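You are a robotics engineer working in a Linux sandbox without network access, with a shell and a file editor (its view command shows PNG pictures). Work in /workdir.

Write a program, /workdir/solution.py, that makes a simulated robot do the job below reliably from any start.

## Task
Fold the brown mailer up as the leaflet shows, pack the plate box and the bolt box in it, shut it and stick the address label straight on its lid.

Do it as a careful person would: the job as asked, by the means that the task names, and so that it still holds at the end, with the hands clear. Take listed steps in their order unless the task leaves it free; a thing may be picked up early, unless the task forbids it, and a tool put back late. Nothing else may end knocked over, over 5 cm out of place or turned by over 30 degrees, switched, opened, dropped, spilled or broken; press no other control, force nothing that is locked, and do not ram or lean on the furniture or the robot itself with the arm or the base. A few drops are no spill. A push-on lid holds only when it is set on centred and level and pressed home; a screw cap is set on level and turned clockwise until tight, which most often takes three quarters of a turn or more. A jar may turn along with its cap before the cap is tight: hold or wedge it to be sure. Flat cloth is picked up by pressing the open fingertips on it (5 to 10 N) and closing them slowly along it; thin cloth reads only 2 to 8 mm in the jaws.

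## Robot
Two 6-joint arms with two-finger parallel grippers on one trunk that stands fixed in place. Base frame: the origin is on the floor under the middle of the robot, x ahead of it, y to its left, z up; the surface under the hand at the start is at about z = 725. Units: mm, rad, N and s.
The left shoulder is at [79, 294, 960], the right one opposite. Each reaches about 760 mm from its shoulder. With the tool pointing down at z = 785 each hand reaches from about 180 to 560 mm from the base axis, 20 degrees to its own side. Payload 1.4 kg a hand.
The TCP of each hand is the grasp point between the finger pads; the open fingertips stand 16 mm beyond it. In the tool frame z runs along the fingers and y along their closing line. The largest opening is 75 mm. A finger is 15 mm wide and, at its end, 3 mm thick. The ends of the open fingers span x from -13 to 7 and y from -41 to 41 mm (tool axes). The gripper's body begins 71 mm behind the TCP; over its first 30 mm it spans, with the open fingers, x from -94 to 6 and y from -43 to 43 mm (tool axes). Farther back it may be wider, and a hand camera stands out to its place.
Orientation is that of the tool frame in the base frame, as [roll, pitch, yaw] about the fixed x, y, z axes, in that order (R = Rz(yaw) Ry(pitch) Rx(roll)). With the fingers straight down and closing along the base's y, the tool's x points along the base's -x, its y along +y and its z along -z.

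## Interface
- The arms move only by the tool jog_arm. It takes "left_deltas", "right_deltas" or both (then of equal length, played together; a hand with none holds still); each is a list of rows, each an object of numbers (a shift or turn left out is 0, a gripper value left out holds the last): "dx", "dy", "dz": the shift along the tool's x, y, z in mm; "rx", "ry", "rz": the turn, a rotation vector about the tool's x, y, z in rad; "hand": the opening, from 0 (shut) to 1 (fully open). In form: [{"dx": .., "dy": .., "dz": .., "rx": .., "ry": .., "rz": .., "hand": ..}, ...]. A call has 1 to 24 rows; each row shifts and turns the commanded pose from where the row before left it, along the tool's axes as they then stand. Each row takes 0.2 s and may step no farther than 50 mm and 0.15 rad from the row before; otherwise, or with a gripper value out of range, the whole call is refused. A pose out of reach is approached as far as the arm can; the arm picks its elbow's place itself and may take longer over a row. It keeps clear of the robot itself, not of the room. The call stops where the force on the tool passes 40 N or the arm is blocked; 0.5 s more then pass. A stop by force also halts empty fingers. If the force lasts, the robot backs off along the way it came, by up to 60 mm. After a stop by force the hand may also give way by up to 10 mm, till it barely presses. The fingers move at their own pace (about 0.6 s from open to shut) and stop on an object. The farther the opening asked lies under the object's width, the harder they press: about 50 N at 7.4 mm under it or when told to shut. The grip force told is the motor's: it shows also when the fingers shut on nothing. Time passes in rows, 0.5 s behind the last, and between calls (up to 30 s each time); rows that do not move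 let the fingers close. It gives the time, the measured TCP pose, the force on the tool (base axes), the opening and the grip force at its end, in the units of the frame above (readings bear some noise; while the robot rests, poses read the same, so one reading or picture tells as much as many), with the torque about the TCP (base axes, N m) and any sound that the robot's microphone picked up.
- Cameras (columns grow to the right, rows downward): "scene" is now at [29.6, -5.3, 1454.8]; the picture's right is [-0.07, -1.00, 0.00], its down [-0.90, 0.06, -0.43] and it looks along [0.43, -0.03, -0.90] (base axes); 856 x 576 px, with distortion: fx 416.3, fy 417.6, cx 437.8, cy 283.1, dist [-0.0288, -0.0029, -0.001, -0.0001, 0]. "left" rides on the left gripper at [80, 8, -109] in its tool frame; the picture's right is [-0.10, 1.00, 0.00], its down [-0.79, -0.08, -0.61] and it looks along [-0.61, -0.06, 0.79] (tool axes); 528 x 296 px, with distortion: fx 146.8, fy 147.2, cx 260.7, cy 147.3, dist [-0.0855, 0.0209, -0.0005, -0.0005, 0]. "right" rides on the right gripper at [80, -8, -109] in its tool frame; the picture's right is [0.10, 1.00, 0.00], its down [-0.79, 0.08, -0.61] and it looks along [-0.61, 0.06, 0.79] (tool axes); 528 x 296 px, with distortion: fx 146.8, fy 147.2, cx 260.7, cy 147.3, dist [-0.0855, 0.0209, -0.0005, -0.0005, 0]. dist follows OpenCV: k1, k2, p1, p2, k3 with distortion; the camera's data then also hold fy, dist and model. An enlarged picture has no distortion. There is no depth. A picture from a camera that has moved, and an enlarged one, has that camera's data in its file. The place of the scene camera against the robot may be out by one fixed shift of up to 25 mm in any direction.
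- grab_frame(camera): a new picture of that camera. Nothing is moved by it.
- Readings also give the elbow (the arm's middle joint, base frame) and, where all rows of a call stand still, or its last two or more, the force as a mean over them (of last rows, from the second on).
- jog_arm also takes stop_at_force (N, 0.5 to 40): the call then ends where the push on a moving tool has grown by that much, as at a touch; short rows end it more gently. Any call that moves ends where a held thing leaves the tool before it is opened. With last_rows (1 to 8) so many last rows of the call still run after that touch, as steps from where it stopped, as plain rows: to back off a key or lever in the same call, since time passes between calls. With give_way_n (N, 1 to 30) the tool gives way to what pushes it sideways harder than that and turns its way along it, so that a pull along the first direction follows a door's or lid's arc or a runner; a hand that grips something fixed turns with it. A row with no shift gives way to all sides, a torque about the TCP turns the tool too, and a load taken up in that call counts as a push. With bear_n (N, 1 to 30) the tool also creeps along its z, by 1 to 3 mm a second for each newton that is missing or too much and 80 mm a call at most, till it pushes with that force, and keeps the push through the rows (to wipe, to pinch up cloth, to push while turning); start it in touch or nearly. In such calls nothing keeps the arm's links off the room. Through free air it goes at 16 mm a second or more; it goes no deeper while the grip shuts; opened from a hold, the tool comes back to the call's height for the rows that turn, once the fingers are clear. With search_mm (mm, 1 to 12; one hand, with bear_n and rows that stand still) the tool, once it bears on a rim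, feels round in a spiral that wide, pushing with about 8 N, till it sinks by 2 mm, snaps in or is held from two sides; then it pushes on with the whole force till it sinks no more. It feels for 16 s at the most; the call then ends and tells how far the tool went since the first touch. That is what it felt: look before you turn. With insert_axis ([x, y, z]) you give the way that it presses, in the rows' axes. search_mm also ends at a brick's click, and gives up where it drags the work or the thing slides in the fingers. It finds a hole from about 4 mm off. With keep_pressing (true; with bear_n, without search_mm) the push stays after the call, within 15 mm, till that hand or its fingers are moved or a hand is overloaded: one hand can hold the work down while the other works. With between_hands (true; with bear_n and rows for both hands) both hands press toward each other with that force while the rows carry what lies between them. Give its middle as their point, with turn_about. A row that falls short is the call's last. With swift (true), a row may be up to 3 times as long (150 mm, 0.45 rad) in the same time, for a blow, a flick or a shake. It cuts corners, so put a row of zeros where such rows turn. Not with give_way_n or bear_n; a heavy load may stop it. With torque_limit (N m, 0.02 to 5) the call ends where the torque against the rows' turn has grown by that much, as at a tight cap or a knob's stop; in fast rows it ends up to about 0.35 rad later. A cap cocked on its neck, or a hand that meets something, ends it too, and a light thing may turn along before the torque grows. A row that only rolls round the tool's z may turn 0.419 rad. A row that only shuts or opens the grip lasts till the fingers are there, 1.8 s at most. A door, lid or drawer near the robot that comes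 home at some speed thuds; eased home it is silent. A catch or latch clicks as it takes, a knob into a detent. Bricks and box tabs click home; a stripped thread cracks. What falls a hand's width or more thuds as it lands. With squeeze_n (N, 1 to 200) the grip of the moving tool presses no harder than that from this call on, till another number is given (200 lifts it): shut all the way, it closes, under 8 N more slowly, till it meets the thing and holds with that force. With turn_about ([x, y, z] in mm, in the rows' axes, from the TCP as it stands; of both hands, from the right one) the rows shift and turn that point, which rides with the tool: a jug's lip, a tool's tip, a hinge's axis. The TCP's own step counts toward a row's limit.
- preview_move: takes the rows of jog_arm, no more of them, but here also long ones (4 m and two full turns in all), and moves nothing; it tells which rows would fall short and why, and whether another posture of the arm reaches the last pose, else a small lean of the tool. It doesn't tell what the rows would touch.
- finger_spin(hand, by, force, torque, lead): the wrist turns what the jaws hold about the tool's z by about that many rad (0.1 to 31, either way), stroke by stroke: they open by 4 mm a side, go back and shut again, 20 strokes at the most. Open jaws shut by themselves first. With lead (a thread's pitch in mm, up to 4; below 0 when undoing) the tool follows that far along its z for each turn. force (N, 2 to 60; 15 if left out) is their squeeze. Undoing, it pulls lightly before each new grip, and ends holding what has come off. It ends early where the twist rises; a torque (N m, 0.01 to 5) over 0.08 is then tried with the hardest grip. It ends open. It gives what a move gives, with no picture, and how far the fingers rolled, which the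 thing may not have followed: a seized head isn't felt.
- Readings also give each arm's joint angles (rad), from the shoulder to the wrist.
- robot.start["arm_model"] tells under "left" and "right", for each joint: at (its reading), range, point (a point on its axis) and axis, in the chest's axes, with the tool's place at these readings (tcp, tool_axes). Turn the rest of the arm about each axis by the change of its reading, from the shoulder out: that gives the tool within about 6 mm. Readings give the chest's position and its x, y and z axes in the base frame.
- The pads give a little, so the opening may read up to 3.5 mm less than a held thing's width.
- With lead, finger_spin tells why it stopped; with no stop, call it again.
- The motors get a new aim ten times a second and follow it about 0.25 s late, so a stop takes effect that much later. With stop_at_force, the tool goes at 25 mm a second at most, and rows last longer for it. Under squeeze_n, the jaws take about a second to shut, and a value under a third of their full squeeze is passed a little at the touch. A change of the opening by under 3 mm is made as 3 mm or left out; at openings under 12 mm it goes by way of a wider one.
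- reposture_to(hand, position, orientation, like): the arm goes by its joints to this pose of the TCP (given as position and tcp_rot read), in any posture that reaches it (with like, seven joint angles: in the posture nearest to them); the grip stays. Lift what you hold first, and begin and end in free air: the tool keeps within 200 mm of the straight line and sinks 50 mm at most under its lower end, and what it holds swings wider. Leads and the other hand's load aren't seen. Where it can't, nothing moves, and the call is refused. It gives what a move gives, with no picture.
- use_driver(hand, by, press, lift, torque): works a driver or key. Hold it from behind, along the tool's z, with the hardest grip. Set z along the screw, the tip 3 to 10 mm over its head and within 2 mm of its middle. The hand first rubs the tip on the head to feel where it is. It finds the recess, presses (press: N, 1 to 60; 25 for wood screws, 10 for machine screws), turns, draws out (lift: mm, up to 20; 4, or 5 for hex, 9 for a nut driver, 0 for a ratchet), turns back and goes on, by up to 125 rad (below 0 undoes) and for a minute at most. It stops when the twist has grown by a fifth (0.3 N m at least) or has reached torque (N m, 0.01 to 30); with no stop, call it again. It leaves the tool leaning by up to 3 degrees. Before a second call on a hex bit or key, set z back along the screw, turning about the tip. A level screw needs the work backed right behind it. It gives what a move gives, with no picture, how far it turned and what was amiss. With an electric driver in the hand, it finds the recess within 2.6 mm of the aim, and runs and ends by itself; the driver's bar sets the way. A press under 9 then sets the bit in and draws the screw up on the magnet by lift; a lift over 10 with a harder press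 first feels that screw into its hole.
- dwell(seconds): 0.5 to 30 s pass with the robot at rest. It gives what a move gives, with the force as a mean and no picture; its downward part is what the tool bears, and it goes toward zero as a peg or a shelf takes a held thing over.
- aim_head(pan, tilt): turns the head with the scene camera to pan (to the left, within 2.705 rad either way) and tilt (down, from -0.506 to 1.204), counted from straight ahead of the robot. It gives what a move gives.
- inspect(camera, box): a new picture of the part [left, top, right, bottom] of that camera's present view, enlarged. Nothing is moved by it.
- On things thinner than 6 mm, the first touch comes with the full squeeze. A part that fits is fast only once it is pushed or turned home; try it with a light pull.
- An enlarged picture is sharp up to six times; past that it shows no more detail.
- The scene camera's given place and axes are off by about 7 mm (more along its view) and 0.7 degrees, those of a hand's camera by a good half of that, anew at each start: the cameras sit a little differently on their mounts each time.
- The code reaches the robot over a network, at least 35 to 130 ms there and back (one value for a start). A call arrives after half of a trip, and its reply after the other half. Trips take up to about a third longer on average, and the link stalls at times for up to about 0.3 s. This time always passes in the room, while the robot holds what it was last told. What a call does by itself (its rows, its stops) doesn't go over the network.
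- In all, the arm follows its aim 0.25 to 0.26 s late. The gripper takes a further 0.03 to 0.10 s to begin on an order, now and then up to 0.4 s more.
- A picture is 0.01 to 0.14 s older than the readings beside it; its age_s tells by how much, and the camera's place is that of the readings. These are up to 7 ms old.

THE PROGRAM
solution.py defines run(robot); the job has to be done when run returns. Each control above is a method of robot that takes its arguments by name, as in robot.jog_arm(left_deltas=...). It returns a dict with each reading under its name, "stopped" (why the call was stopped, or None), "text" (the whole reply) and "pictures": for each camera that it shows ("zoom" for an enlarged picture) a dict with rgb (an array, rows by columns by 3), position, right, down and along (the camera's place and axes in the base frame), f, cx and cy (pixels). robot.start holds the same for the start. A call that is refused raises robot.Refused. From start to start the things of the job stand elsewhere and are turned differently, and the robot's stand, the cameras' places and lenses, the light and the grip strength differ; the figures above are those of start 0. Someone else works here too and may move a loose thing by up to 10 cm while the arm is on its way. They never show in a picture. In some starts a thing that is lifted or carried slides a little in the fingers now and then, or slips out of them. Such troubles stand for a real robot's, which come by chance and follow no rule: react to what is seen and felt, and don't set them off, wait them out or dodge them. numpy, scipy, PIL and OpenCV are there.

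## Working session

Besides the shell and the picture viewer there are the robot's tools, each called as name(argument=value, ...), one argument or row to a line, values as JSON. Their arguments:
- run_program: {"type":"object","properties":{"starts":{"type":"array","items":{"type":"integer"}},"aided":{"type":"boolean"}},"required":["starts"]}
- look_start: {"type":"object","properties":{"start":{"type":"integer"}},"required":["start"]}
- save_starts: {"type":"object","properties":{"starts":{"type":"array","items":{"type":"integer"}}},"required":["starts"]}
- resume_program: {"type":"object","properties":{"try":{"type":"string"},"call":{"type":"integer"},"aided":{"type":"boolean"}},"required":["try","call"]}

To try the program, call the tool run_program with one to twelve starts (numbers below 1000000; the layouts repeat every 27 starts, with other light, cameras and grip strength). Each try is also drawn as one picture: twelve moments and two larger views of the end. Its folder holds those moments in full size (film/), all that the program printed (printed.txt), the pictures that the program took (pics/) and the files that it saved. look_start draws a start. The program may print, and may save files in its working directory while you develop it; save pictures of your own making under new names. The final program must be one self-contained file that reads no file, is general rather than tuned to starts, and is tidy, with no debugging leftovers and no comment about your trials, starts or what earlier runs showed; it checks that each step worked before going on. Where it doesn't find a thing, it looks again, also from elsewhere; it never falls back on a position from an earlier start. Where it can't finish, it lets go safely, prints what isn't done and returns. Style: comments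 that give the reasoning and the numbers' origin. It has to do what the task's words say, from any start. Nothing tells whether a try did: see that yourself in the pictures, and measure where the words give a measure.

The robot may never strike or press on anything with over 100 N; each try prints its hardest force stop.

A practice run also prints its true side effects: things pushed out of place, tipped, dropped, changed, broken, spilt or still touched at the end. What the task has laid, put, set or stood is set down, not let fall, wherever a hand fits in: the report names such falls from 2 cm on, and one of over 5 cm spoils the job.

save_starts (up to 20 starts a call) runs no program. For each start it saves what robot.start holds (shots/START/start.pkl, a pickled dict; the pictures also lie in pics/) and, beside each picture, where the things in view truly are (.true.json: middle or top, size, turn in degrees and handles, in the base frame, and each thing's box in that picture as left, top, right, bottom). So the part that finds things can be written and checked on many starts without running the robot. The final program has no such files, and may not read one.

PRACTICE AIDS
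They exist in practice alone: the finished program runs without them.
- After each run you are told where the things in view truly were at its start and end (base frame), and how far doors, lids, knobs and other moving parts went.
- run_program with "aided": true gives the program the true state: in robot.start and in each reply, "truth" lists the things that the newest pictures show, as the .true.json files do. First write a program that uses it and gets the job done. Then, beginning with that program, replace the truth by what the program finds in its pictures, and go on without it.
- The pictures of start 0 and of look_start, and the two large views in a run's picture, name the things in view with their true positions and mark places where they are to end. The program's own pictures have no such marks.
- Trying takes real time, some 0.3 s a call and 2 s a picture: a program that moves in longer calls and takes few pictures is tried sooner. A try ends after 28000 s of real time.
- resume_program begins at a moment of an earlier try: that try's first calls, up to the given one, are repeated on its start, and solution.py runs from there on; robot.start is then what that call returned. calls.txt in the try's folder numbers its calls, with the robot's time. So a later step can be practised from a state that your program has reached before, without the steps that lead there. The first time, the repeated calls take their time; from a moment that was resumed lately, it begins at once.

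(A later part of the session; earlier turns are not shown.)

```bash
cd /workdir && ls && wc -l src/*.py devlayer.py dry.py exp.py && cat src/a_base.py src/b_mailer.py
```

```text
L
__pycache__
build.sh
core.py
dev.py
devlayer.py
dry.py
exp.py
last.sh
maps.py
old
pics
runs
shots
solution.py
src
start0
t1.py
t2.py
t3.py
t4.py
t5.py
t6.py
t7.py
t8.py
tmp
vis.py
   259 src/a_base.py
   102 src/b_mailer.py
   137 src/c_rig.py
   299 src/d_see.py
   112 src/e_things.py
   235 src/m_job.py
   277 src/n_fold.py
    99 src/o_pack.py
    86 src/p_shut.py
   170 devlayer.py
    40 dry.py
    18 exp.py
  1834 total
import itertools
import re

import cv2
import numpy as np
from scipy.spatial import cKDTree
from scipy.spatial.transform import Rotation

UP = np.array([0.0, 0.0, 1.0])
HANDS = ("left", "right")
OTHER = {"left": "right", "right": "left"}
# The sign of the mailer's x on each hand's side (x runs to the robot's right, y to the lid).
SIDE = {"left": -1, "right": 1}


class GiveUp(Exception):
    """The job cannot go on; the text says what is not done."""


class Blocked(Exception):
    """A move ended before its last row."""


# ---------------------------------------------------------------- geometry

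def vec(*v):
    return np.array(v, float)


def unit(v):
    return v / np.maximum(np.linalg.norm(v, axis=-1, keepdims=True), 1e-12)


def turn(rotvec):
    return cv2.Rodrigues(np.asarray(rotvec, float))[0]


def rotvec(R):
    return Rotation.from_matrix(R).as_rotvec()


def sin(deg):
    return np.sin(np.radians(deg))


def cos(deg):
    return np.cos(np.radians(deg))


def wrap(deg):
    return (deg + 180) % 360 - 180


def yawed(deg):
    return turn(UP * np.radians(deg))


def axes(z, x):
    """The tool attitude with its fingers along z and its camera side as near to x as can be."""
    z = unit(np.asarray(z, float))
    x = unit(x - z * (x @ z))
    return np.column_stack([x, np.cross(z, x), z])


def pointing(azimuth, tilt, camera):
    """Fingers `tilt` degrees off straight down towards `azimuth`, the camera on the side `camera`."""
    return axes(vec(cos(azimuth) * sin(tilt), sin(azimuth) * sin(tilt), -cos(tilt)),
                vec(cos(camera), sin(camera), 0))


class Frame:
    """A place on the table: an origin and a turn about the vertical."""

    def __init__(self, origin, yaw):
        self.origin, self.yaw, self.R = np.asarray(origin, float), float(yaw), yawed(yaw)

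    def __call__(self, *p):
        return self.origin + np.asarray(p[0] if len(p) == 1 else p, float) @ self.R.T

    def local(self, p):
        return (np.asarray(p, float) - self.origin) @ self.R

    def towards(self, goal, count=7):
        return [Frame(self.origin + (goal.origin - self.origin) * t, self.yaw + wrap(goal.yaw - self.yaw) * t)
                for t in np.linspace(0, 1, count)]


# ---------------------------------------------------------------- the arms

# The middle of the shut fingertips in the tool frame (task sheet: 16 mm beyond the TCP).
TIP = vec(1, 0, 16)
OPEN = 75.0
# The edge of the gripper's body behind the fingers' straight side (task sheet).
PALM = vec(6, 0, -71)


def fingertip(R, towards, opening=OPEN):
    """The tool point at the tip of that finger which lies towards the given direction. The tip is
    12 mm wide, so a leaning finger stands on its lower corner."""
    return TIP + vec(-6 * np.clip(R[2, 0] / 0.15, -1, 1), np.sign(R[:, 1] @ towards) * (opening / 2 + 1), 0)


def leading(R, push):
    """The point of the shut fingertips (12 by 5 mm) that comes first in the direction `push`."""
    return TIP + np.clip(unit(push) @ R / 0.3, -1, 1) * (6, 2.5, 0)


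def _attitudes(step=13):
    tilts = np.arange(0, 80, step)
    ways = [(a, t) for t in tilts for a in np.linspace(0, 360, int(360 * sin(t) / step) + 1, endpoint=False)]
    return np.array([pointing(a, t, a) @ yawed(roll) for a, t in ways for roll in range(0, 360, 20)])


# All attitudes with the fingers pointing below the level, and what it costs to swing from one to another.
ATTITUDES = _attitudes()
SWING = np.degrees(np.arccos(np.clip((np.inner(*[ATTITUDES.reshape(-1, 9).astype(np.float32)] * 2) - 1) / 2, -1, 1)))
SWING_COST = np.where(SWING < 25, 0.02 * SWING ** 2, np.inf)


class Aim:
    """A waypoint: tool point `at` on `point` with attitude R, exerting `force` there."""

    def __init__(self, point, R, opening=None, force=None, at=TIP):
        self.point, self.R, self.opening, self.at = np.asarray(point, float), R, opening, at
        self.force = None if force is None else np.asarray(force, float)

    @property
    def tcp(self):
        return self.point - self.R @ self.at

    def moved(self, shift, opening=None, force=None):
        return Aim(self.point + shift, self.R, self.opening if opening is None else opening, force, self.at)

    def placed(self, frame):
        """The same waypoint, given in `frame`, in base coordinates."""
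        force = None if self.force is None else frame.R @ self.force
        return Aim(frame(self.point), frame.R @ self.R, self.opening, force, self.at)


class Arm:
    """Kinematics of one arm, with its link lengths taken from robot.start["arm_model"]."""

    JOINTS = [0, 1, 3, 4, 5, 6]       # the third of the seven readings is no joint and stays 0
    # N m per rad: the torque read over how far each joint stays behind its command.
    # The links bend by another 6 % of that, which only the hand's camera shows.
    STIFFNESS = vec(80, 80, 80, 10, 10, 10) / 1.06

    # What the calibration may find, as standard deviations: offsets of the six joints (degrees), a shift
    # of the whole arm (mm), and the hand camera's shift (mm) and turn (degrees) on its mount.
    SLACK = vec(1, 1, 1, 4, 4, 4, 10, 10, 10, 3, 3, 3, 0.4, 0.4, 0.4)

    def __init__(self, model, chest):
        self.errors = np.zeros(len(self.SLACK))
        self.load = np.zeros((0, 4))       # balls that fill what the hand carries
        pick = lambda key: np.array(model[key], float)[self.JOINTS]
        self.rest, self.range = pick("at"), pick("range")
        self.points, self.axes = pick("point") + chest, unit(pick("axis"))
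        self.tcp = np.array(model["tcp"]) + chest
        u, _, v = np.linalg.svd(np.array(model["tool_axes"]).T)
        self.R = u @ v
        # With all joints at zero the arm stands upright, which lays its lengths bare.
        p, R, pts, axs = self.chain(np.zeros(6))
        self.sign = -np.sign(axs[0, 2])
        self.foot, self.shoulder = pts[0], pts[1]
        self.upper = np.linalg.norm(pts[2] - pts[1])
        fore = pts[3] - pts[2]
        self.fore, self.crank = np.linalg.norm(fore), np.arctan2(fore[0], fore[2])
        wrist = vec(pts[5, 0], pts[4, 1], pts[4, 2])
        self.neck, self.wrist = np.linalg.norm(wrist - pts[3]), R.T @ (wrist - p)

    def chain(self, q):
        R, t, pts, axs = np.eye(3), np.zeros(3), [], []
        for point, axis, angle in zip(self.points, self.axes, q - self.rest):
            pts.append(R @ point + t)
            axs.append(R @ axis)
            Q = turn(axis * angle)
            t, R = R @ (point - Q @ point) + t, R @ Q
        return R @ self.tcp + t, R @ self.R, np.array(pts), np.array(axs)

    def solve(self, p, R, true=True):
        """Joint readings for true (or read) TCP poses of any leading shape, their least distance from a
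        limit (negative if out of reach), and the places of shoulder, elbow, wrist pitch joint and wrist."""
        dot = lambda a, b: (a * b).sum(-1)
        offsets, shift = np.radians(self.errors[:6]) * true, self.errors[6:9] * true
        wrist = p - shift + R @ self.wrist
        azimuth = np.arctan2(wrist[..., 1] - self.foot[1], wrist[..., 0] - self.foot[0])
        out = np.stack([np.cos(azimuth), np.sin(azimuth), 0 * azimuth], -1)
        across = np.cross(UP, out)
        z, x = R[..., 2], R[..., 0]
        pitch = np.arctan2(dot(z, out), z[..., 2]) % (2 * np.pi)
        neck = np.sin(pitch)[..., None] * out + np.cos(pitch)[..., None] * UP
        joint = wrist - self.neck * neck
        shoulder = vec(*self.foot[:2], self.shoulder[2]) + (self.shoulder[0] - self.foot[0]) * out
        r, h = dot(joint - shoulder, out), (joint - shoulder)[..., 2]
        bend = (r * r + h * h - self.upper ** 2 - self.fore ** 2) / (2 * self.upper * self.fore)
        gamma = np.arccos(np.clip(bend, -1, 1))
        q2 = np.arctan2(r, h) - np.arctan2(self.fore * np.sin(gamma), self.upper + self.fore * np.cos(gamma))
        q3 = gamma - self.crank
        x0 = np.cos(pitch)[..., None] * out - np.sin(pitch)[..., None] * UP
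        q = np.stack([-self.sign * azimuth, q2, q3, pitch - q2 - q3,
                      np.arccos(np.clip(-self.sign * dot(z, across), -1, 1)),
                      -self.sign * np.arctan2(dot(np.cross(x0, x), z), dot(x0, x))], -1) - offsets
        margin = np.minimum(q - self.range[:, 0], self.range[:, 1] - q).min(-1)
        # A nearly stretched elbow counts as a limit too: there the arm cannot push along itself.
        margin = np.minimum(margin, 3 * (0.94 - bend))
        elbow = shoulder + self.upper * (np.sin(q2)[..., None] * out + np.cos(q2)[..., None] * UP)
        return q, margin, np.stack([shoulder, elbow, joint, wrist], -2) + shift

    def place(self, q, errors=None):
        """The true pose at these joint readings."""
        errors = self.errors if errors is None else errors
        p, R = self.chain(q + np.radians(errors[:6]))[:2]
        return p + errors[6:9], R

    def true(self, p, R, errors=None):
        """The true pose for a pose as it is read."""
        q = self.solve(p, R, False)[0]
        (p0, R0), (p1, R1) = self.chain(q)[:2], self.place(q, errors)
        return p + p1 - p0, R1 @ R0.T @ R

    def command(self, aim):
        """The pose to command so that the soft joints, once bent, give the aim's pose and force."""
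        q = self.solve(aim.tcp, aim.R)[0]
        p0, R0 = self.place(q)
        if aim.force is not None:
            pts, axs = self.chain(q + np.radians(self.errors[:6]))[2:]
            q = q + np.cross(axs, aim.point - self.errors[6:9] - pts) @ aim.force / 1000 / self.STIFFNESS
        p1, R1 = self.chain(q)[:2]
        return aim.tcp + p1 - p0, R1 @ R0.T @ aim.R


def hand_balls(opening):
    """Balls (x, y, z, radius; tool frame) that fill fingers, slide, motor and camera."""
    finger = [(1, 1, 13, 3), (-4, 3, 0, 6), (-2, 4, -15, 7), (-20, 4, -12, 6), (-2, 7, -32, 9),
              (-22, 7, -32, 9), (-42, 6, -32, 8)]
    balls = [(x, s * (opening / 2 + y), z, r) for x, y, z, r in finger for s in (-1, 1)]
    balls += [(x, s * (opening / 2 + 10), -58, 13) for x in (-6, -32, -58, -85) for s in (-1, 1)]
    balls += [(x, y, -86, 20) for x in (-12, -44, -76) for y in (-26, 0, 26)]
    balls += [(-44, 0, -120, 34), (-44, 0, -166, 40), (10, 0, -127, 9), (35, 0, -127, 9),
              (60, 0, -127, 9), (86, 0, -126, 22)]
    return np.array(balls, float)


def arm_balls(arm, p, R, opening):
    """Centres (leading shape of p, ball, 3) and radii of the balls that fill a whole arm."""
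    hand = np.vstack([hand_balls(opening), arm.load])
    joints = arm.solve(p, R)[2]
    t = np.linspace(0.2, 1, 5)[:, None]
    links = [joints[..., i, None, :] * (1 - t) + joints[..., i + 1, None, :] * t for i in (0, 1)]
    shoulder, elbow, joint, wrist = np.moveaxis(joints, -2, 0)
    motor = wrist + 65 * unit(np.cross(wrist - joint, np.cross(elbow - shoulder, joint - elbow)))
    centres = p[..., None, :] + hand[:, :3] @ np.swapaxes(R, -1, -2)
    return np.concatenate([centres, motor[..., None, :]] + links, -2), np.r_[hand[:, 3], 35, np.full(10, 42.0)]


def gap(a, b):
    """The least distance between two sets of balls."""
    distance = np.linalg.norm(a[0][..., :, None, :] - b[0][..., None, :, :], axis=-1)
    return (distance - a[1][:, None] - b[1]).min((-1, -2))


# ---------------------------------------------------------------- the mailer

CARD = 3.0


def _blank():
    """The die-cut blank, measured off a rectified picture (mm; x along the box, y to the lid).
    name: (parent, a point of its crease, the way it lies from there, outline)."""
    both = lambda half: half + [(-x, y) for x, y in half[::-1]]
    notch = [(11, -124), (8, -117), (3, -113.5)]
    panels = {
        "base": (None, None, None, both([(108, -62), (108, 62)])),
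        "front": ("base", (0, -62), (0, -1), both([(105.5, -62), (105.5, -124)] + notch)),
        "back": ("base", (0, 62), (0, 1), both([(105, 62), (105, 124.6)])),
        "lid": ("back", (0, 124.6), (0, 1), both([(97, 124.6), (97, 243)])),
        "tuck": ("lid", (0, 243), (0, 1), both([(92.5, 243), (92.5, 282), (90, 291), (83, 298), (73, 301)])),
    }
    ear = [(105, 64), (159, 64), (163, 68), (163, 106), (138, 120), (105, 121.5)]
    wing = [(97, 128), (108, 130), (120, 138), (134, 153), (151, 177), (151, 220), (97, 238)]
    for hand, s in SIDE.items():
        flap = lambda parent, x, outline: (parent, (s * x, 0), (s, 0), [(s * a, b) for a, b in outline])
        panels.update({
            f"{hand} front ear": flap("front", 105, [(x, -y) for x, y in ear]),
            f"{hand} back ear": flap("back", 105, ear),
            f"{hand} wing": flap("lid", 96.5, wing),
            f"{hand} outer": flap("base", 108, [(108, -63), (171, -63), (171, 63), (108, 63)]),
            f"{hand} top": flap(f"{hand} outer", 171, [(171, -59), (177.4, -59), (177.4, 59), (171, 59)]),
            f"{hand} inner": flap(f"{hand} top", 177.4, [(177.4, -59), (240, -56), (240, 56), (177.4, 59)]),
        })
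    return panels


PANELS = _blank()


class Hinge:
    """A crease through `point`; its flap lies along `flat` at 0 degrees and along `raised` at 90."""

    def __init__(self, point, flat, raised=UP):
        self.point, self.flat, self.raised = np.asarray(point, float), np.asarray(flat, float), raised

    def along(self, angle):
        return self.flat * cos(angle) + self.raised * sin(angle)

    def normal(self, angle):
        return self.along(angle + 90)

    def at(self, angle, radius, behind=0.0):
        """A point `radius` out on the flap and `behind` it on the side that pushes it on."""
        return self.point + radius * self.along(angle) - behind * self.normal(angle)

    def astride(self, angle, side, lean):
        """The attitude of fingers that point down both faces of the flap at `angle`. They lean by `lean`
        towards `side`, a way along the crease; the camera is on the other side."""
        return axes(side * sin(lean) - self.along(angle) * cos(lean), -side)


def panel_poses(angles):
    """For each panel the (R, t) that takes points of the flat blank to their folded places."""
    poses = {}
    for name, (parent, point, way, _) in PANELS.items():
        if parent is None:
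            poses[name] = np.eye(3), vec(0, 0, CARD / 2)
            continue
        R, t = poses[parent]
        Q, pivot = turn(vec(way[1], -way[0], 0) * np.radians(angles.get(name, 0.0))), vec(*point, 0)
        poses[name] = R @ Q, t + R @ (pivot - Q @ pivot)
    return poses


def crease(name, angles, x=0.0, y=0.0):
    """The named panel's crease as it now stands (mailer frame), taken at blank position x or y."""
    parent, point, way, _ = PANELS[name]
    R, t = panel_poses(angles)[parent]
    return Hinge(R @ vec(point[0] or x, point[1] or y, 0) + t, R @ vec(*way, 0), R @ UP)


def outside(angles, panel, x, y, behind=0.0):
    """Where the blank's point x, y lies on the panel's outer face (or `behind` it), and the inward normal."""
    R, t = panel_poses(angles)[panel]
    return R @ vec(x, y, -CARD / 2 - behind) + t, R @ UP


def _samples(outline, pitch=8):
    outline = np.array(outline, np.float32)
    low, high = outline.min(0), outline.max(0)
    grid = [(x, y) for x in np.arange(low[0], high[0], pitch) for y in np.arange(low[1], high[1], pitch)]
    points = [p for p in grid if cv2.pointPolygonTest(outline, (float(p[0]), float(p[1])), True) > 3]
    for a, b in zip(outline, np.roll(outline, -1, 0)):
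        points += list(np.linspace(a, b, int(np.linalg.norm(b - a) / pitch) + 1, endpoint=False))
    return np.c_[np.array(points), np.zeros(len(points))]


SAMPLES = {name: _samples(panel[3]) for name, panel in PANELS.items()}


def card_points(angles, names=PANELS):
    """Points all over the folded card (mailer frame)."""
    poses = panel_poses(angles)
    return np.vstack([SAMPLES[name] @ poses[name][0].T + poses[name][1] for name in names])
```

```bash
cd /workdir && cat src/c_rig.py src/m_job.py
```

```text
# ---------------------------------------------------------------- moving the hands

class Rig:
    """Both arms. The robot takes relative rows only, so the commanded poses are kept here."""

    def __init__(self, robot):
        self.robot, self.reading = robot, robot.start
        chest = np.array(robot.start["chest position"], float)
        self.arms = {h: Arm(robot.start["arm_model"][h], chest) for h in HANDS}
        self.commanded = {h: self.read(h) for h in HANDS}
        self.mounts = {h: (robot.start["pictures"][h]["position"] - self.read(h)[0]) @ self.read(h)[1] for h in HANDS}
        self.aims = {h: self.here(h) for h in HANDS}
        self.clicks = 0

    def read(self, hand):
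        return (np.array(self.reading[hand + "_position"], float),
                Rotation.from_euler("xyz", self.reading[hand + "_tcp_rot"]).as_matrix())

    def pose(self, hand):
        return self.arms[hand].true(*self.read(hand))

    def camera_error(self, hand, read, errors=None):
        """The rigid motion (R, t) from where the hand's camera is said to be to where it is."""
        arm = self.arms[hand]
        errors = arm.errors if errors is None else errors
        p, R = arm.true(*read, errors)
        Q = R @ turn(np.radians(errors[12:])) @ read[1].T
        return Q, p + R @ (self.mounts[hand] + errors[9:12]) - Q @ (read[0] + read[1] @ self.mounts[hand])

    def tip(self, hand, at=TIP):
        p, R = self.pose(hand)
        return p + R @ at

    def here(self, hand, at=TIP):
        return Aim(self.tip(hand, at), self.pose(hand)[1], at=at)

    def force(self, hand):
        """The force on the tool."""
        return np.array(self.reading[hand + "_ft_force"], float)

    def opening(self, hand):
        return self.reading[hand + "_gripper_width"]

    def jog(self, **arguments):
        self.reading = self.robot.jog_arm(**arguments)
        self.clicks += self.reading["text"].count("click")

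    def rows(self, goals, step, swing):
        """Cuts the way through `goals` ({hand: (position, attitude, opening)}) into rows.
        Each comes with the commanded poses that it leads to."""
        now, rows = dict(self.commanded), []
        for goal in goals:
            start = dict(now)
            turns = {h: rotvec(start[h][1].T @ goal[h][1]) for h in goal}
            count = int(np.ceil(max(1, *(max(np.linalg.norm(goal[h][0] - start[h][0]) / step,
                                             np.linalg.norm(turns[h]) / swing) - 1e-6 for h in goal))))
            for share in np.arange(1, count + 1) / count:
                row = {}
                for h, (end, _, opening) in goal.items():
                    p, R = start[h][0] + (end - start[h][0]) * share, start[h][1] @ turn(turns[h] * share)
                    delta = np.r_[now[h][1].T @ (p - now[h][0]), rotvec(now[h][1].T @ R)]
                    row[h] = dict(zip(("dx", "dy", "dz", "rx", "ry", "rz"), map(float, delta)))
                    if opening is not None:
                        row[h]["hand"] = float(np.clip(opening / OPEN, 0, 1))
                    now[h] = p, R
                rows.append((row, dict(now)))
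        return rows

    def go(self, paths, step=30.0, swing=0.13, **options):
        """Plays {hand: aim or list of aims} together, `step` mm and `swing` rad a row at the most."""
        paths = {h: path if isinstance(path, list) else [path] for h, path in paths.items()}
        aims = [{h: path[min(i, len(path) - 1)] for h, path in paths.items()} for i in range(max(map(len, paths.values())))]
        rows = self.rows([{h: (*self.arms[h].command(a), a.opening) for h, a in both.items()} for both in aims], step, swing)
        while rows:
            self.jog(**{h + "_deltas": [row[h] for row, _ in rows[:24]] for h in rows[0][0]}, **options)
            stopped = self.reading["stopped"]
            if not stopped and "out of reach" not in self.reading["text"]:
                self.commanded, rows = rows[:24][-1][1], rows[24:]
                continue
            # A stop puts the commands of both hands where the hands are.
            for h in HANDS if stopped else paths:
                self.commanded[h] = self.read(h)
            if not stopped or "held thing left" not in stopped:
                self.aims.update({h: self.here(h) for h in (HANDS if stopped else paths)})
                raise Blocked(stopped or "a pose is out of reach")
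            # Card that springs out from between the fingers is no reason to stop.
            rest = rows[int(re.search(r"row (\d+)", stopped)[1]) - 1:]
            rows = self.rows([{h: (*poses[h], OPEN * row[h]["hand"] if "hand" in row.get(h, ()) else None) for h in HANDS}
                              for row, poses in rest], step, swing)
        self.aims.update(aims[-1])

    def settle(self, hand, aim):
        """Goes to an aim in free air and makes up for sag and friction. Gives a function that does so for
        other aims nearby."""
        shift, spin = np.zeros(3), np.zeros(3)
        mend = lambda a: Aim(a.point + shift, turn(spin) @ a.R, a.opening, a.force, a.at)
        for _ in range(4):
            self.go({hand: mend(aim)}, step=15)
            miss, twist = aim.point - self.tip(hand, aim.at), rotvec(aim.R @ self.pose(hand)[1].T)
            if np.linalg.norm(miss) < 1.2 and np.linalg.norm(twist) < 0.012:
                break
            shift, spin = np.clip(shift + 0.8 * miss, -15, 15), np.clip(spin + 0.8 * twist, -0.08, 0.08)
        return mend

    def wait(self, seconds):
        self.reading = self.robot.dwell(seconds=seconds)

    def touch(self, hand, aim):
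        """Lowers the tool point from where it is onto the surface at `aim`; gives the height read there."""
        self.go({hand: [aim.moved(12 * UP), aim.moved(-2 * UP), aim.moved(-4 * UP, force=-3 * UP)]}, step=7)
        return self.tip(hand, aim.at)[2]

    def press(self, hand, aim, force):
        """Stands the hand on `aim` with a downward force. The arm is stiff that way, so the full force is
        fed forward from the pose read in a light touch, not from the pose aimed at."""
        self.go({hand: [aim.moved(6 * UP), aim, aim.moved(0, force=-9 * UP)]}, step=8)
        self.go({hand: self.here(hand, aim.at).moved(0, aim.opening, -force * UP)}, step=6)

    def balls(self, hand, aim=None, opening=None):
        aim = aim or self.aims[hand]
        return arm_balls(self.arms[hand], aim.tcp, aim.R, self.opening(hand) if opening is None else opening)

    def margin(self, hand, p, R):
        """How far poses are from the arm's limits (rad). The robot refuses poses with any part of the
        hand within 170 mm of the trunk's middle plane; 100 mm from there count as one radian."""
        balls = hand_balls(OPEN)
        ahead = (p[..., None, 0] + R[..., 0, :] @ balls[:, :3].T - balls[:, 3]).min(-1)
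        return np.minimum(self.arms[hand].solve(p, R)[1], (ahead - 160) / 100)

    def glide(self, hand, start, end):
        """Waypoints from one aim to another with all joints turning evenly, which keeps off their limits."""
        arm = self.arms[hand]
        a, b = arm.solve(start.tcp, start.R)[0], arm.solve(end.tcp, end.R)[0]
        poses = [arm.place(q) for q in np.linspace(a, b, int(max(np.abs(b - a).max() / 0.1, np.linalg.norm(end.tcp - start.tcp) / 25)) + 2)[1:-1]]
        return [Aim(p + R @ TIP, R, end.opening) for p, R in poses] + [end]


# ---------------------------------------------------------------- the job

BASE = (-100, 100, -58, 58)


def stack(aims):
    return np.array([a.tcp for a in aims]), np.array([a.R for a in aims])


class Job:
    def __init__(self, robot):
        self.robot, self.rig = robot, Rig(robot)
        self.table = 725.0
        self.mailer, self.angles = None, {}
        self.blocks, self.things = {}, {}
        self.holding = None
        self.scene, self.scene_error = robot.start["pictures"]["scene"], (np.eye(3), np.zeros(3))

    # ------------------------------------------------------------ looking

    def view(self, camera, points=None):
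        """A new picture; with `points` an enlarged one of the part that shows them."""
        rig = self.rig
        error = self.scene_error if camera == "scene" else rig.camera_error(camera, rig.read(camera))
        balls = [rig.balls(h, rig.here(h)) for h in HANDS]
        balls = np.vstack([b[0] for b in balls]), np.concatenate([b[1] for b in balls])
        if points is None:
            picture = self.robot.grab_frame(camera=camera)["pictures"][camera]
            self.scene = picture if camera == "scene" else self.scene
        else:
            whole = View(self.scene, balls, error)
            pixels = whole.project(points)
            low, high = np.maximum(pixels.min(0) - 20, 0), np.minimum(pixels.max(0) + 20, whole.size - 1)
            picture = self.robot.inspect(camera=camera, box=[int(v) for v in (*low, *high)])["pictures"]["zoom"]
        return View(picture, balls, error)

    def find_blank(self):
        view = self.view("scene")
        frame = locate_card(view, {}, self.table)[1]
        card, share, _ = fit_card([view], Card(frame, {}), {"place": (15, 4), "camera": (3, 0.3)}, (8, 6, 4, 3, 3))
        self.mailer = card.frame
        return share

    def look(self, place=(6, 2), cameras=("scene",), **creases):
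        """Measures the mailer anew. The arguments say how far its place and creases may have changed."""
        region = self.mailer(np.vstack([card_points(self.angles), card_points({}, ["base"]) * 1.5]))
        views = [self.view(camera, region if camera == "scene" else None) for camera in cameras]
        slack = {"place": place, "camera": (0.7, 0.1), **{n: creases.get(n.replace(" ", "_"), 1.5) for n in CREASES}}
        card, share, covariance = fit_card(views, Card(self.mailer, self.angles), slack, (40, 30, 20, 12, 8, 5, 4, 4))
        self.note(f"look share {share:.2f} moved {self.mailer.local(card.frame.origin)[:2]} {card.frame.yaw - self.mailer.yaw:.1f}",
                  *[f"{n}={a:.0f}~{s:.1f}" for (n, a), s in zip(card.angles.items(), np.sqrt(np.diag(covariance))[3:]) if abs(a) > 3])
        self.mailer, self.angles = card.frame, card.angles
        self.shown(views, card)
        return share

    def shown(self, views, card):
        pass

    def viewpoints(self, hand, count):
        """Poses over the blank whose pictures show much of its outline, with the wrist as varied as can be."""
        random, tree, outline = np.random.default_rng(1), self.obstacles(), self.mailer(card_points({}))
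        options = []
        while len(options) < 150:
            R = pointing(random.uniform(-180, 180), random.uniform(0, 55), random.uniform(-180, 180))
            aim = Aim(self.mailer(random.uniform(-200, 200), random.uniform(-130, 250), random.uniform(60, 140)), R, 0)
            # The hand's camera sits 80 mm out and 109 mm back, and looks 38 degrees across the fingers.
            sight = unit(outline - aim.tcp - R @ vec(80, 0, -109)) @ R
            shown = (np.abs(sight @ vec(0.79, 0, 0.61)) < 0.85 * (sight @ vec(-0.61, 0, 0.79))) & (sight[:, 0] > -0.85)
            if shown.mean() > 0.55 and self.reach(hand, [aim]) > 0.2 and self.clearance(hand, [aim], tree)[0] > 50:
                options.append(aim)
        joints = self.rig.arms[hand].solve(*stack(options))[0]
        chosen = [int(np.argmax([a.point[2] - 200 * a.R[2, 2] for a in options]))]
        while len(chosen) < count:
            chosen.append(np.linalg.norm(joints[:, None] - joints[chosen], axis=2).min(1).argmax())
        return [options[chosen[0]]] + [options[i] for i in sorted(chosen[1:], key=lambda i: joints[i, 5])]

    def calibrate(self):
        calibration = Calibration(self.rig, self.mailer)
        for hand in HANDS:
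            for aim in self.viewpoints(hand, 8):
                self.travel(hand, aim)
                self.rig.wait(0.5)
                view = self.view(hand)
                _, share, covariance = fit_card([view], Card(self.mailer, {}), {"camera": (15, 5)}, (25, 25, 16, 12, 8, 5, 4, 3, 3))
                if share > 0.65:
                    misses = calibration.add_view(hand, view, covariance[-6:, -6:])
                    self.mailer = calibration.frame()
            # Pictures leave some doubt how far the camera is behind the fingertips; a touch settles it.
            options = [Aim(p, pointing(0, 0, 180), 0) for p in self.mailer(card_points({}, ("base", "front", "back", "lid")))
                       if abs(self.mailer.local(p)[0]) < 80 and -100 < self.mailer.local(p)[1] < 220]
            spot = max(options, key=lambda a: self.reach(hand, [a])).moved(CARD / 2 * UP)
            self.travel(hand, spot.moved(25 * UP))
            self.rig.touch(hand, spot)
            misses = calibration.add_touch(hand)
            self.mailer = calibration.frame()
            self.let_go(hand)
            self.travel(hand, self.home(hand))
        view = self.view("scene", self.mailer(card_points({})))
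        share = fit_card([view], Card(self.mailer, {}), {"camera": (15, 1)}, (40, 30, 16, 12, 8, 5, 4, 3, 3))[1]
        self.scene_error = view.error()
        self.note(f"calibrated {calibration.found * 10} misses {misses * 10} scene {share:.2f} {view.eye - view.told[0]}")

    # ------------------------------------------------------------ getting about

    def obstacles(self, card=True):
        clouds = list(self.things.values()) + ([self.mailer(card_points(self.angles))] if card else [])
        return cKDTree(np.vstack(clouds))

    def clearance(self, hand, aims, tree, table=True):
        """For each aim the arm's least distance from things, table, robot and other arm."""
        opening = self.rig.opening(hand) if aims[-1].opening is None else aims[-1].opening
        centres, radii = balls = arm_balls(self.rig.arms[hand], *stack(aims), opening)
        free = np.minimum(tree.query(centres)[0] - 3, centres[..., 2] - self.table + 20 * (not table)) - radii
        return np.minimum(free.min(-1), gap(balls, self.rig.balls(OTHER[hand])) - 15)

    def reach(self, hand, aims):
        return self.rig.margin(hand, *stack(aims)).min()

    def room(self, hand, aims, names):
        """How much room (mm) aims in the mailer's frame leave to things and to the named panels.
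        The distance from the arm's limits counts too, with 100 mm for a radian."""
        arm, aims = self.rig.arms[hand], [a.placed(self.mailer) for a in aims]
        tree = cKDTree(np.vstack([self.mailer(card_points(self.angles, names)), *self.things.values()]))
        commands = map(np.array, zip(*[arm.command(a) for a in aims]))
        balls = [arm_balls(arm, a.tcp, a.R, a.opening) for a in aims]
        free = min((tree.query(centres)[0] - radii).min() for centres, radii in balls)
        return min(free, 100 * self.reach(hand, aims), 100 * self.rig.margin(hand, *commands).min())

    def home(self, hand, aside=400):
        return Aim(vec(300, -SIDE[hand] * aside, self.table + 230), pointing(0, 10, 180), self.rig.aims[hand].opening)

    def travel(self, hand, goal):
        """Takes a hand that is clear of everything to `goal`. Where something is in the way, three
        waypoints (near the start, halfway, near the goal) are shifted at random till it is passed."""
        rig, tree, random = self.rig, self.obstacles(), np.random.default_rng(0)
        start = Aim(rig.aims[hand].point, rig.aims[hand].R, goal.opening, at=rig.aims[hand].at)
        need = min(20, self.clearance(hand, [start, goal], tree).min() - 1)
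        margin = min(0.06, self.reach(hand, [start, goal]) - 0.01)
        direct = rig.glide(hand, start, goal)
        anchors = start, direct[(len(direct) - 1) // 2], goal

        def rate(shifts):
            stops = [start] + [a.moved(shift) for a, shift in zip(anchors, shifts) if shift.any()] + [goal]
            path = [a for one, two in zip(stops, stops[1:]) for a in rig.glide(hand, one, two)]
            lack = np.maximum(need - self.clearance(hand, path, tree), 0) + 300 * np.maximum(margin - rig.margin(hand, *stack(path)), 0)
            return lack.sum() + 3 * lack.max() + 0.01 * np.abs(shifts).sum(), lack.max(), shifts, path
        best = rate(np.zeros((3, 3)))
        for attempt in range(400):
            if best[1] < 0.5 + attempt / 100:
                break
            change = random.normal((0, 0, 0.5), 1, (3, 3)) * random.choice((10, 30, 60)) * (random.random((3, 1)) < 0.6)
            best = min(best, rate(best[2] * (random.random() > 0.1) + change), key=lambda option: option[0])
        self.note(f"travel {hand} attempt {attempt} lack {best[1]:.0f} need {need:.0f}")
        rig.go({hand: best[3]}, step=45, swing=0.145)

    def note(self, *text):
        pass

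    # ------------------------------------------------------------ holding the card down

    def holder(self, hand, panel, cost, work=(), shapes=(), frames=()):
        """The best way for `hand` to stand with both fingertips on the rectangle `panel` (mailer frame). It
        keeps clear of the other hand's aims `work` and of the card as it is and in all `shapes`, and stays
        within reach if the mailer goes to `frames`. `cost` rates a spot in mm."""
        rig, (x0, x1, y0, y1, z) = self.rig, (*panel, CARD)[:5]
        options = []
        for stance, tilt, azimuth in itertools.product((62,), (0, 12, 24, 36), range(0, 360, 30)):
            for camera in (azimuth, azimuth + 180) if tilt else (azimuth,):
                R = pointing(azimuth, tilt, camera)
                dx, dy = np.abs(R[:2, 1]) * stance / 2 + 8
                if x1 - x0 > 2 * dx and y1 - y0 > 2 * dy:
                    options += [Aim((x, y, z), R, stance) for x in np.arange(x0 + dx, x1 - dx, 15)
                                for y in np.linspace(y0 + dy, y1 - dy, 5)]
        price = np.array([0.1 * cost(*a.point[:2]) + 0.35 * np.degrees(np.arccos(-a.R[2, 2])) for a in options])
        tcp, R = stack(options)
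        margin = np.min([rig.margin(hand, f(tcp), f.R @ R) for f in (self.mailer, *frames)], 0)
        other, work = rig.arms[OTHER[hand]], [a.placed(self.mailer) for a in work] + [rig.aims[OTHER[hand]]]
        poses = [pose for a in work for pose in ((a.tcp, a.R), other.true(*other.command(a)))]
        balls = arm_balls(other, *map(np.array, zip(*poses)), max(a.opening or 0 for a in work))
        worker = cKDTree(balls[0].reshape(-1, 3)), np.tile(balls[1], len(poses))
        cards = np.vstack([card_points(shape) for shape in (self.angles, *shapes)])
        tree = cKDTree(np.vstack([self.mailer(cards[cards[:, 2] > 10]), *self.things.values()]))
        best = -1e9, None
        for i in sorted(np.flatnonzero(margin > 0.15), key=lambda i: price[i]):
            if 20 - price[i] < best[0]:
                break
            aim = options[i].placed(self.mailer)
            centres, radii = rig.balls(hand, aim, aim.opening)
            pressed = rig.arms[hand].command(aim.moved(0, force=-26 * UP))
            if rig.margin(hand, *pressed) < 0.08:
                continue
            distance, nearest = worker[0].query([centres, arm_balls(rig.arms[hand], *pressed, aim.opening)[0]], 12)
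            apart = ((distance - worker[1][nearest]).min((0, 2)) - radii).min() - 3
            free = (tree.query([centres, centres + 25 * UP])[0] - radii).min() - 5
            score = sum(min(room, 20) / 2 + 5 * min(room - 7, 0) for room in (apart, free)) - price[i]
            if score > best[0]:
                best = score, options[i], free, apart
        self.note(f"holder {hand} free {best[2]:.0f} apart {best[3]:.0f} w {best[1].opening} at {best[1].point} z {best[1].R[:, 2] * 10} x {best[1].R[:, 0] * 10}")
        return best[1]

    def hold(self, hand, stand, force=26):
        aim = stand.placed(self.mailer)
        self.travel(hand, aim.moved(25 * UP))
        self.rig.press(hand, aim, force)
        self.holding = hand

    def let_go(self, hand, rise=30):
        aim, self.holding = self.rig.aims[hand], None
        self.rig.go({hand: [aim.moved(0), aim.moved(rise * UP)]}, step=15)

    def slide(self, hand, goal, panel=BASE, force=13):
        """Drags the mailer to the frame `goal` by two fingertips."""
        frames = self.mailer.towards(goal)
        stand = self.holder(hand, panel, lambda x, y: np.hypot(x, y - 30), frames=frames)
        self.hold(hand, stand, force)
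        # The card's friction on the table, about 0.35, bends the wrist back unless it is fed forward.
        aims = [stand.placed(frame) for frame in frames]
        self.rig.go({hand: [b.moved(0, force=force * (0.45 * unit(b.point - a.point + 1e-3 * UP) - UP))
                            for a, b in zip(aims, aims[1:])]}, step=10, swing=0.06)
        self.rig.go({hand: aims[-1].moved(0, force=-force * UP)})
        self.mailer = goal
        self.let_go(hand)

    # ------------------------------------------------------------ folding

    def play(self, hand, aims, **options):
        """Plays aims given in the mailer's frame. A hand that holds the card down leans against their push."""
        paths = {hand: [a.placed(self.mailer) for a in aims]}
        if self.holding == OTHER[hand]:
            stand = self.rig.aims[self.holding]
            paths[self.holding] = [stand.moved(0, force=stand.force * UP - (0 if a.force is None else 0.7 * a.force * (1 - UP)))
                                   for a in paths[hand]]
        self.rig.go(paths, **options)
```

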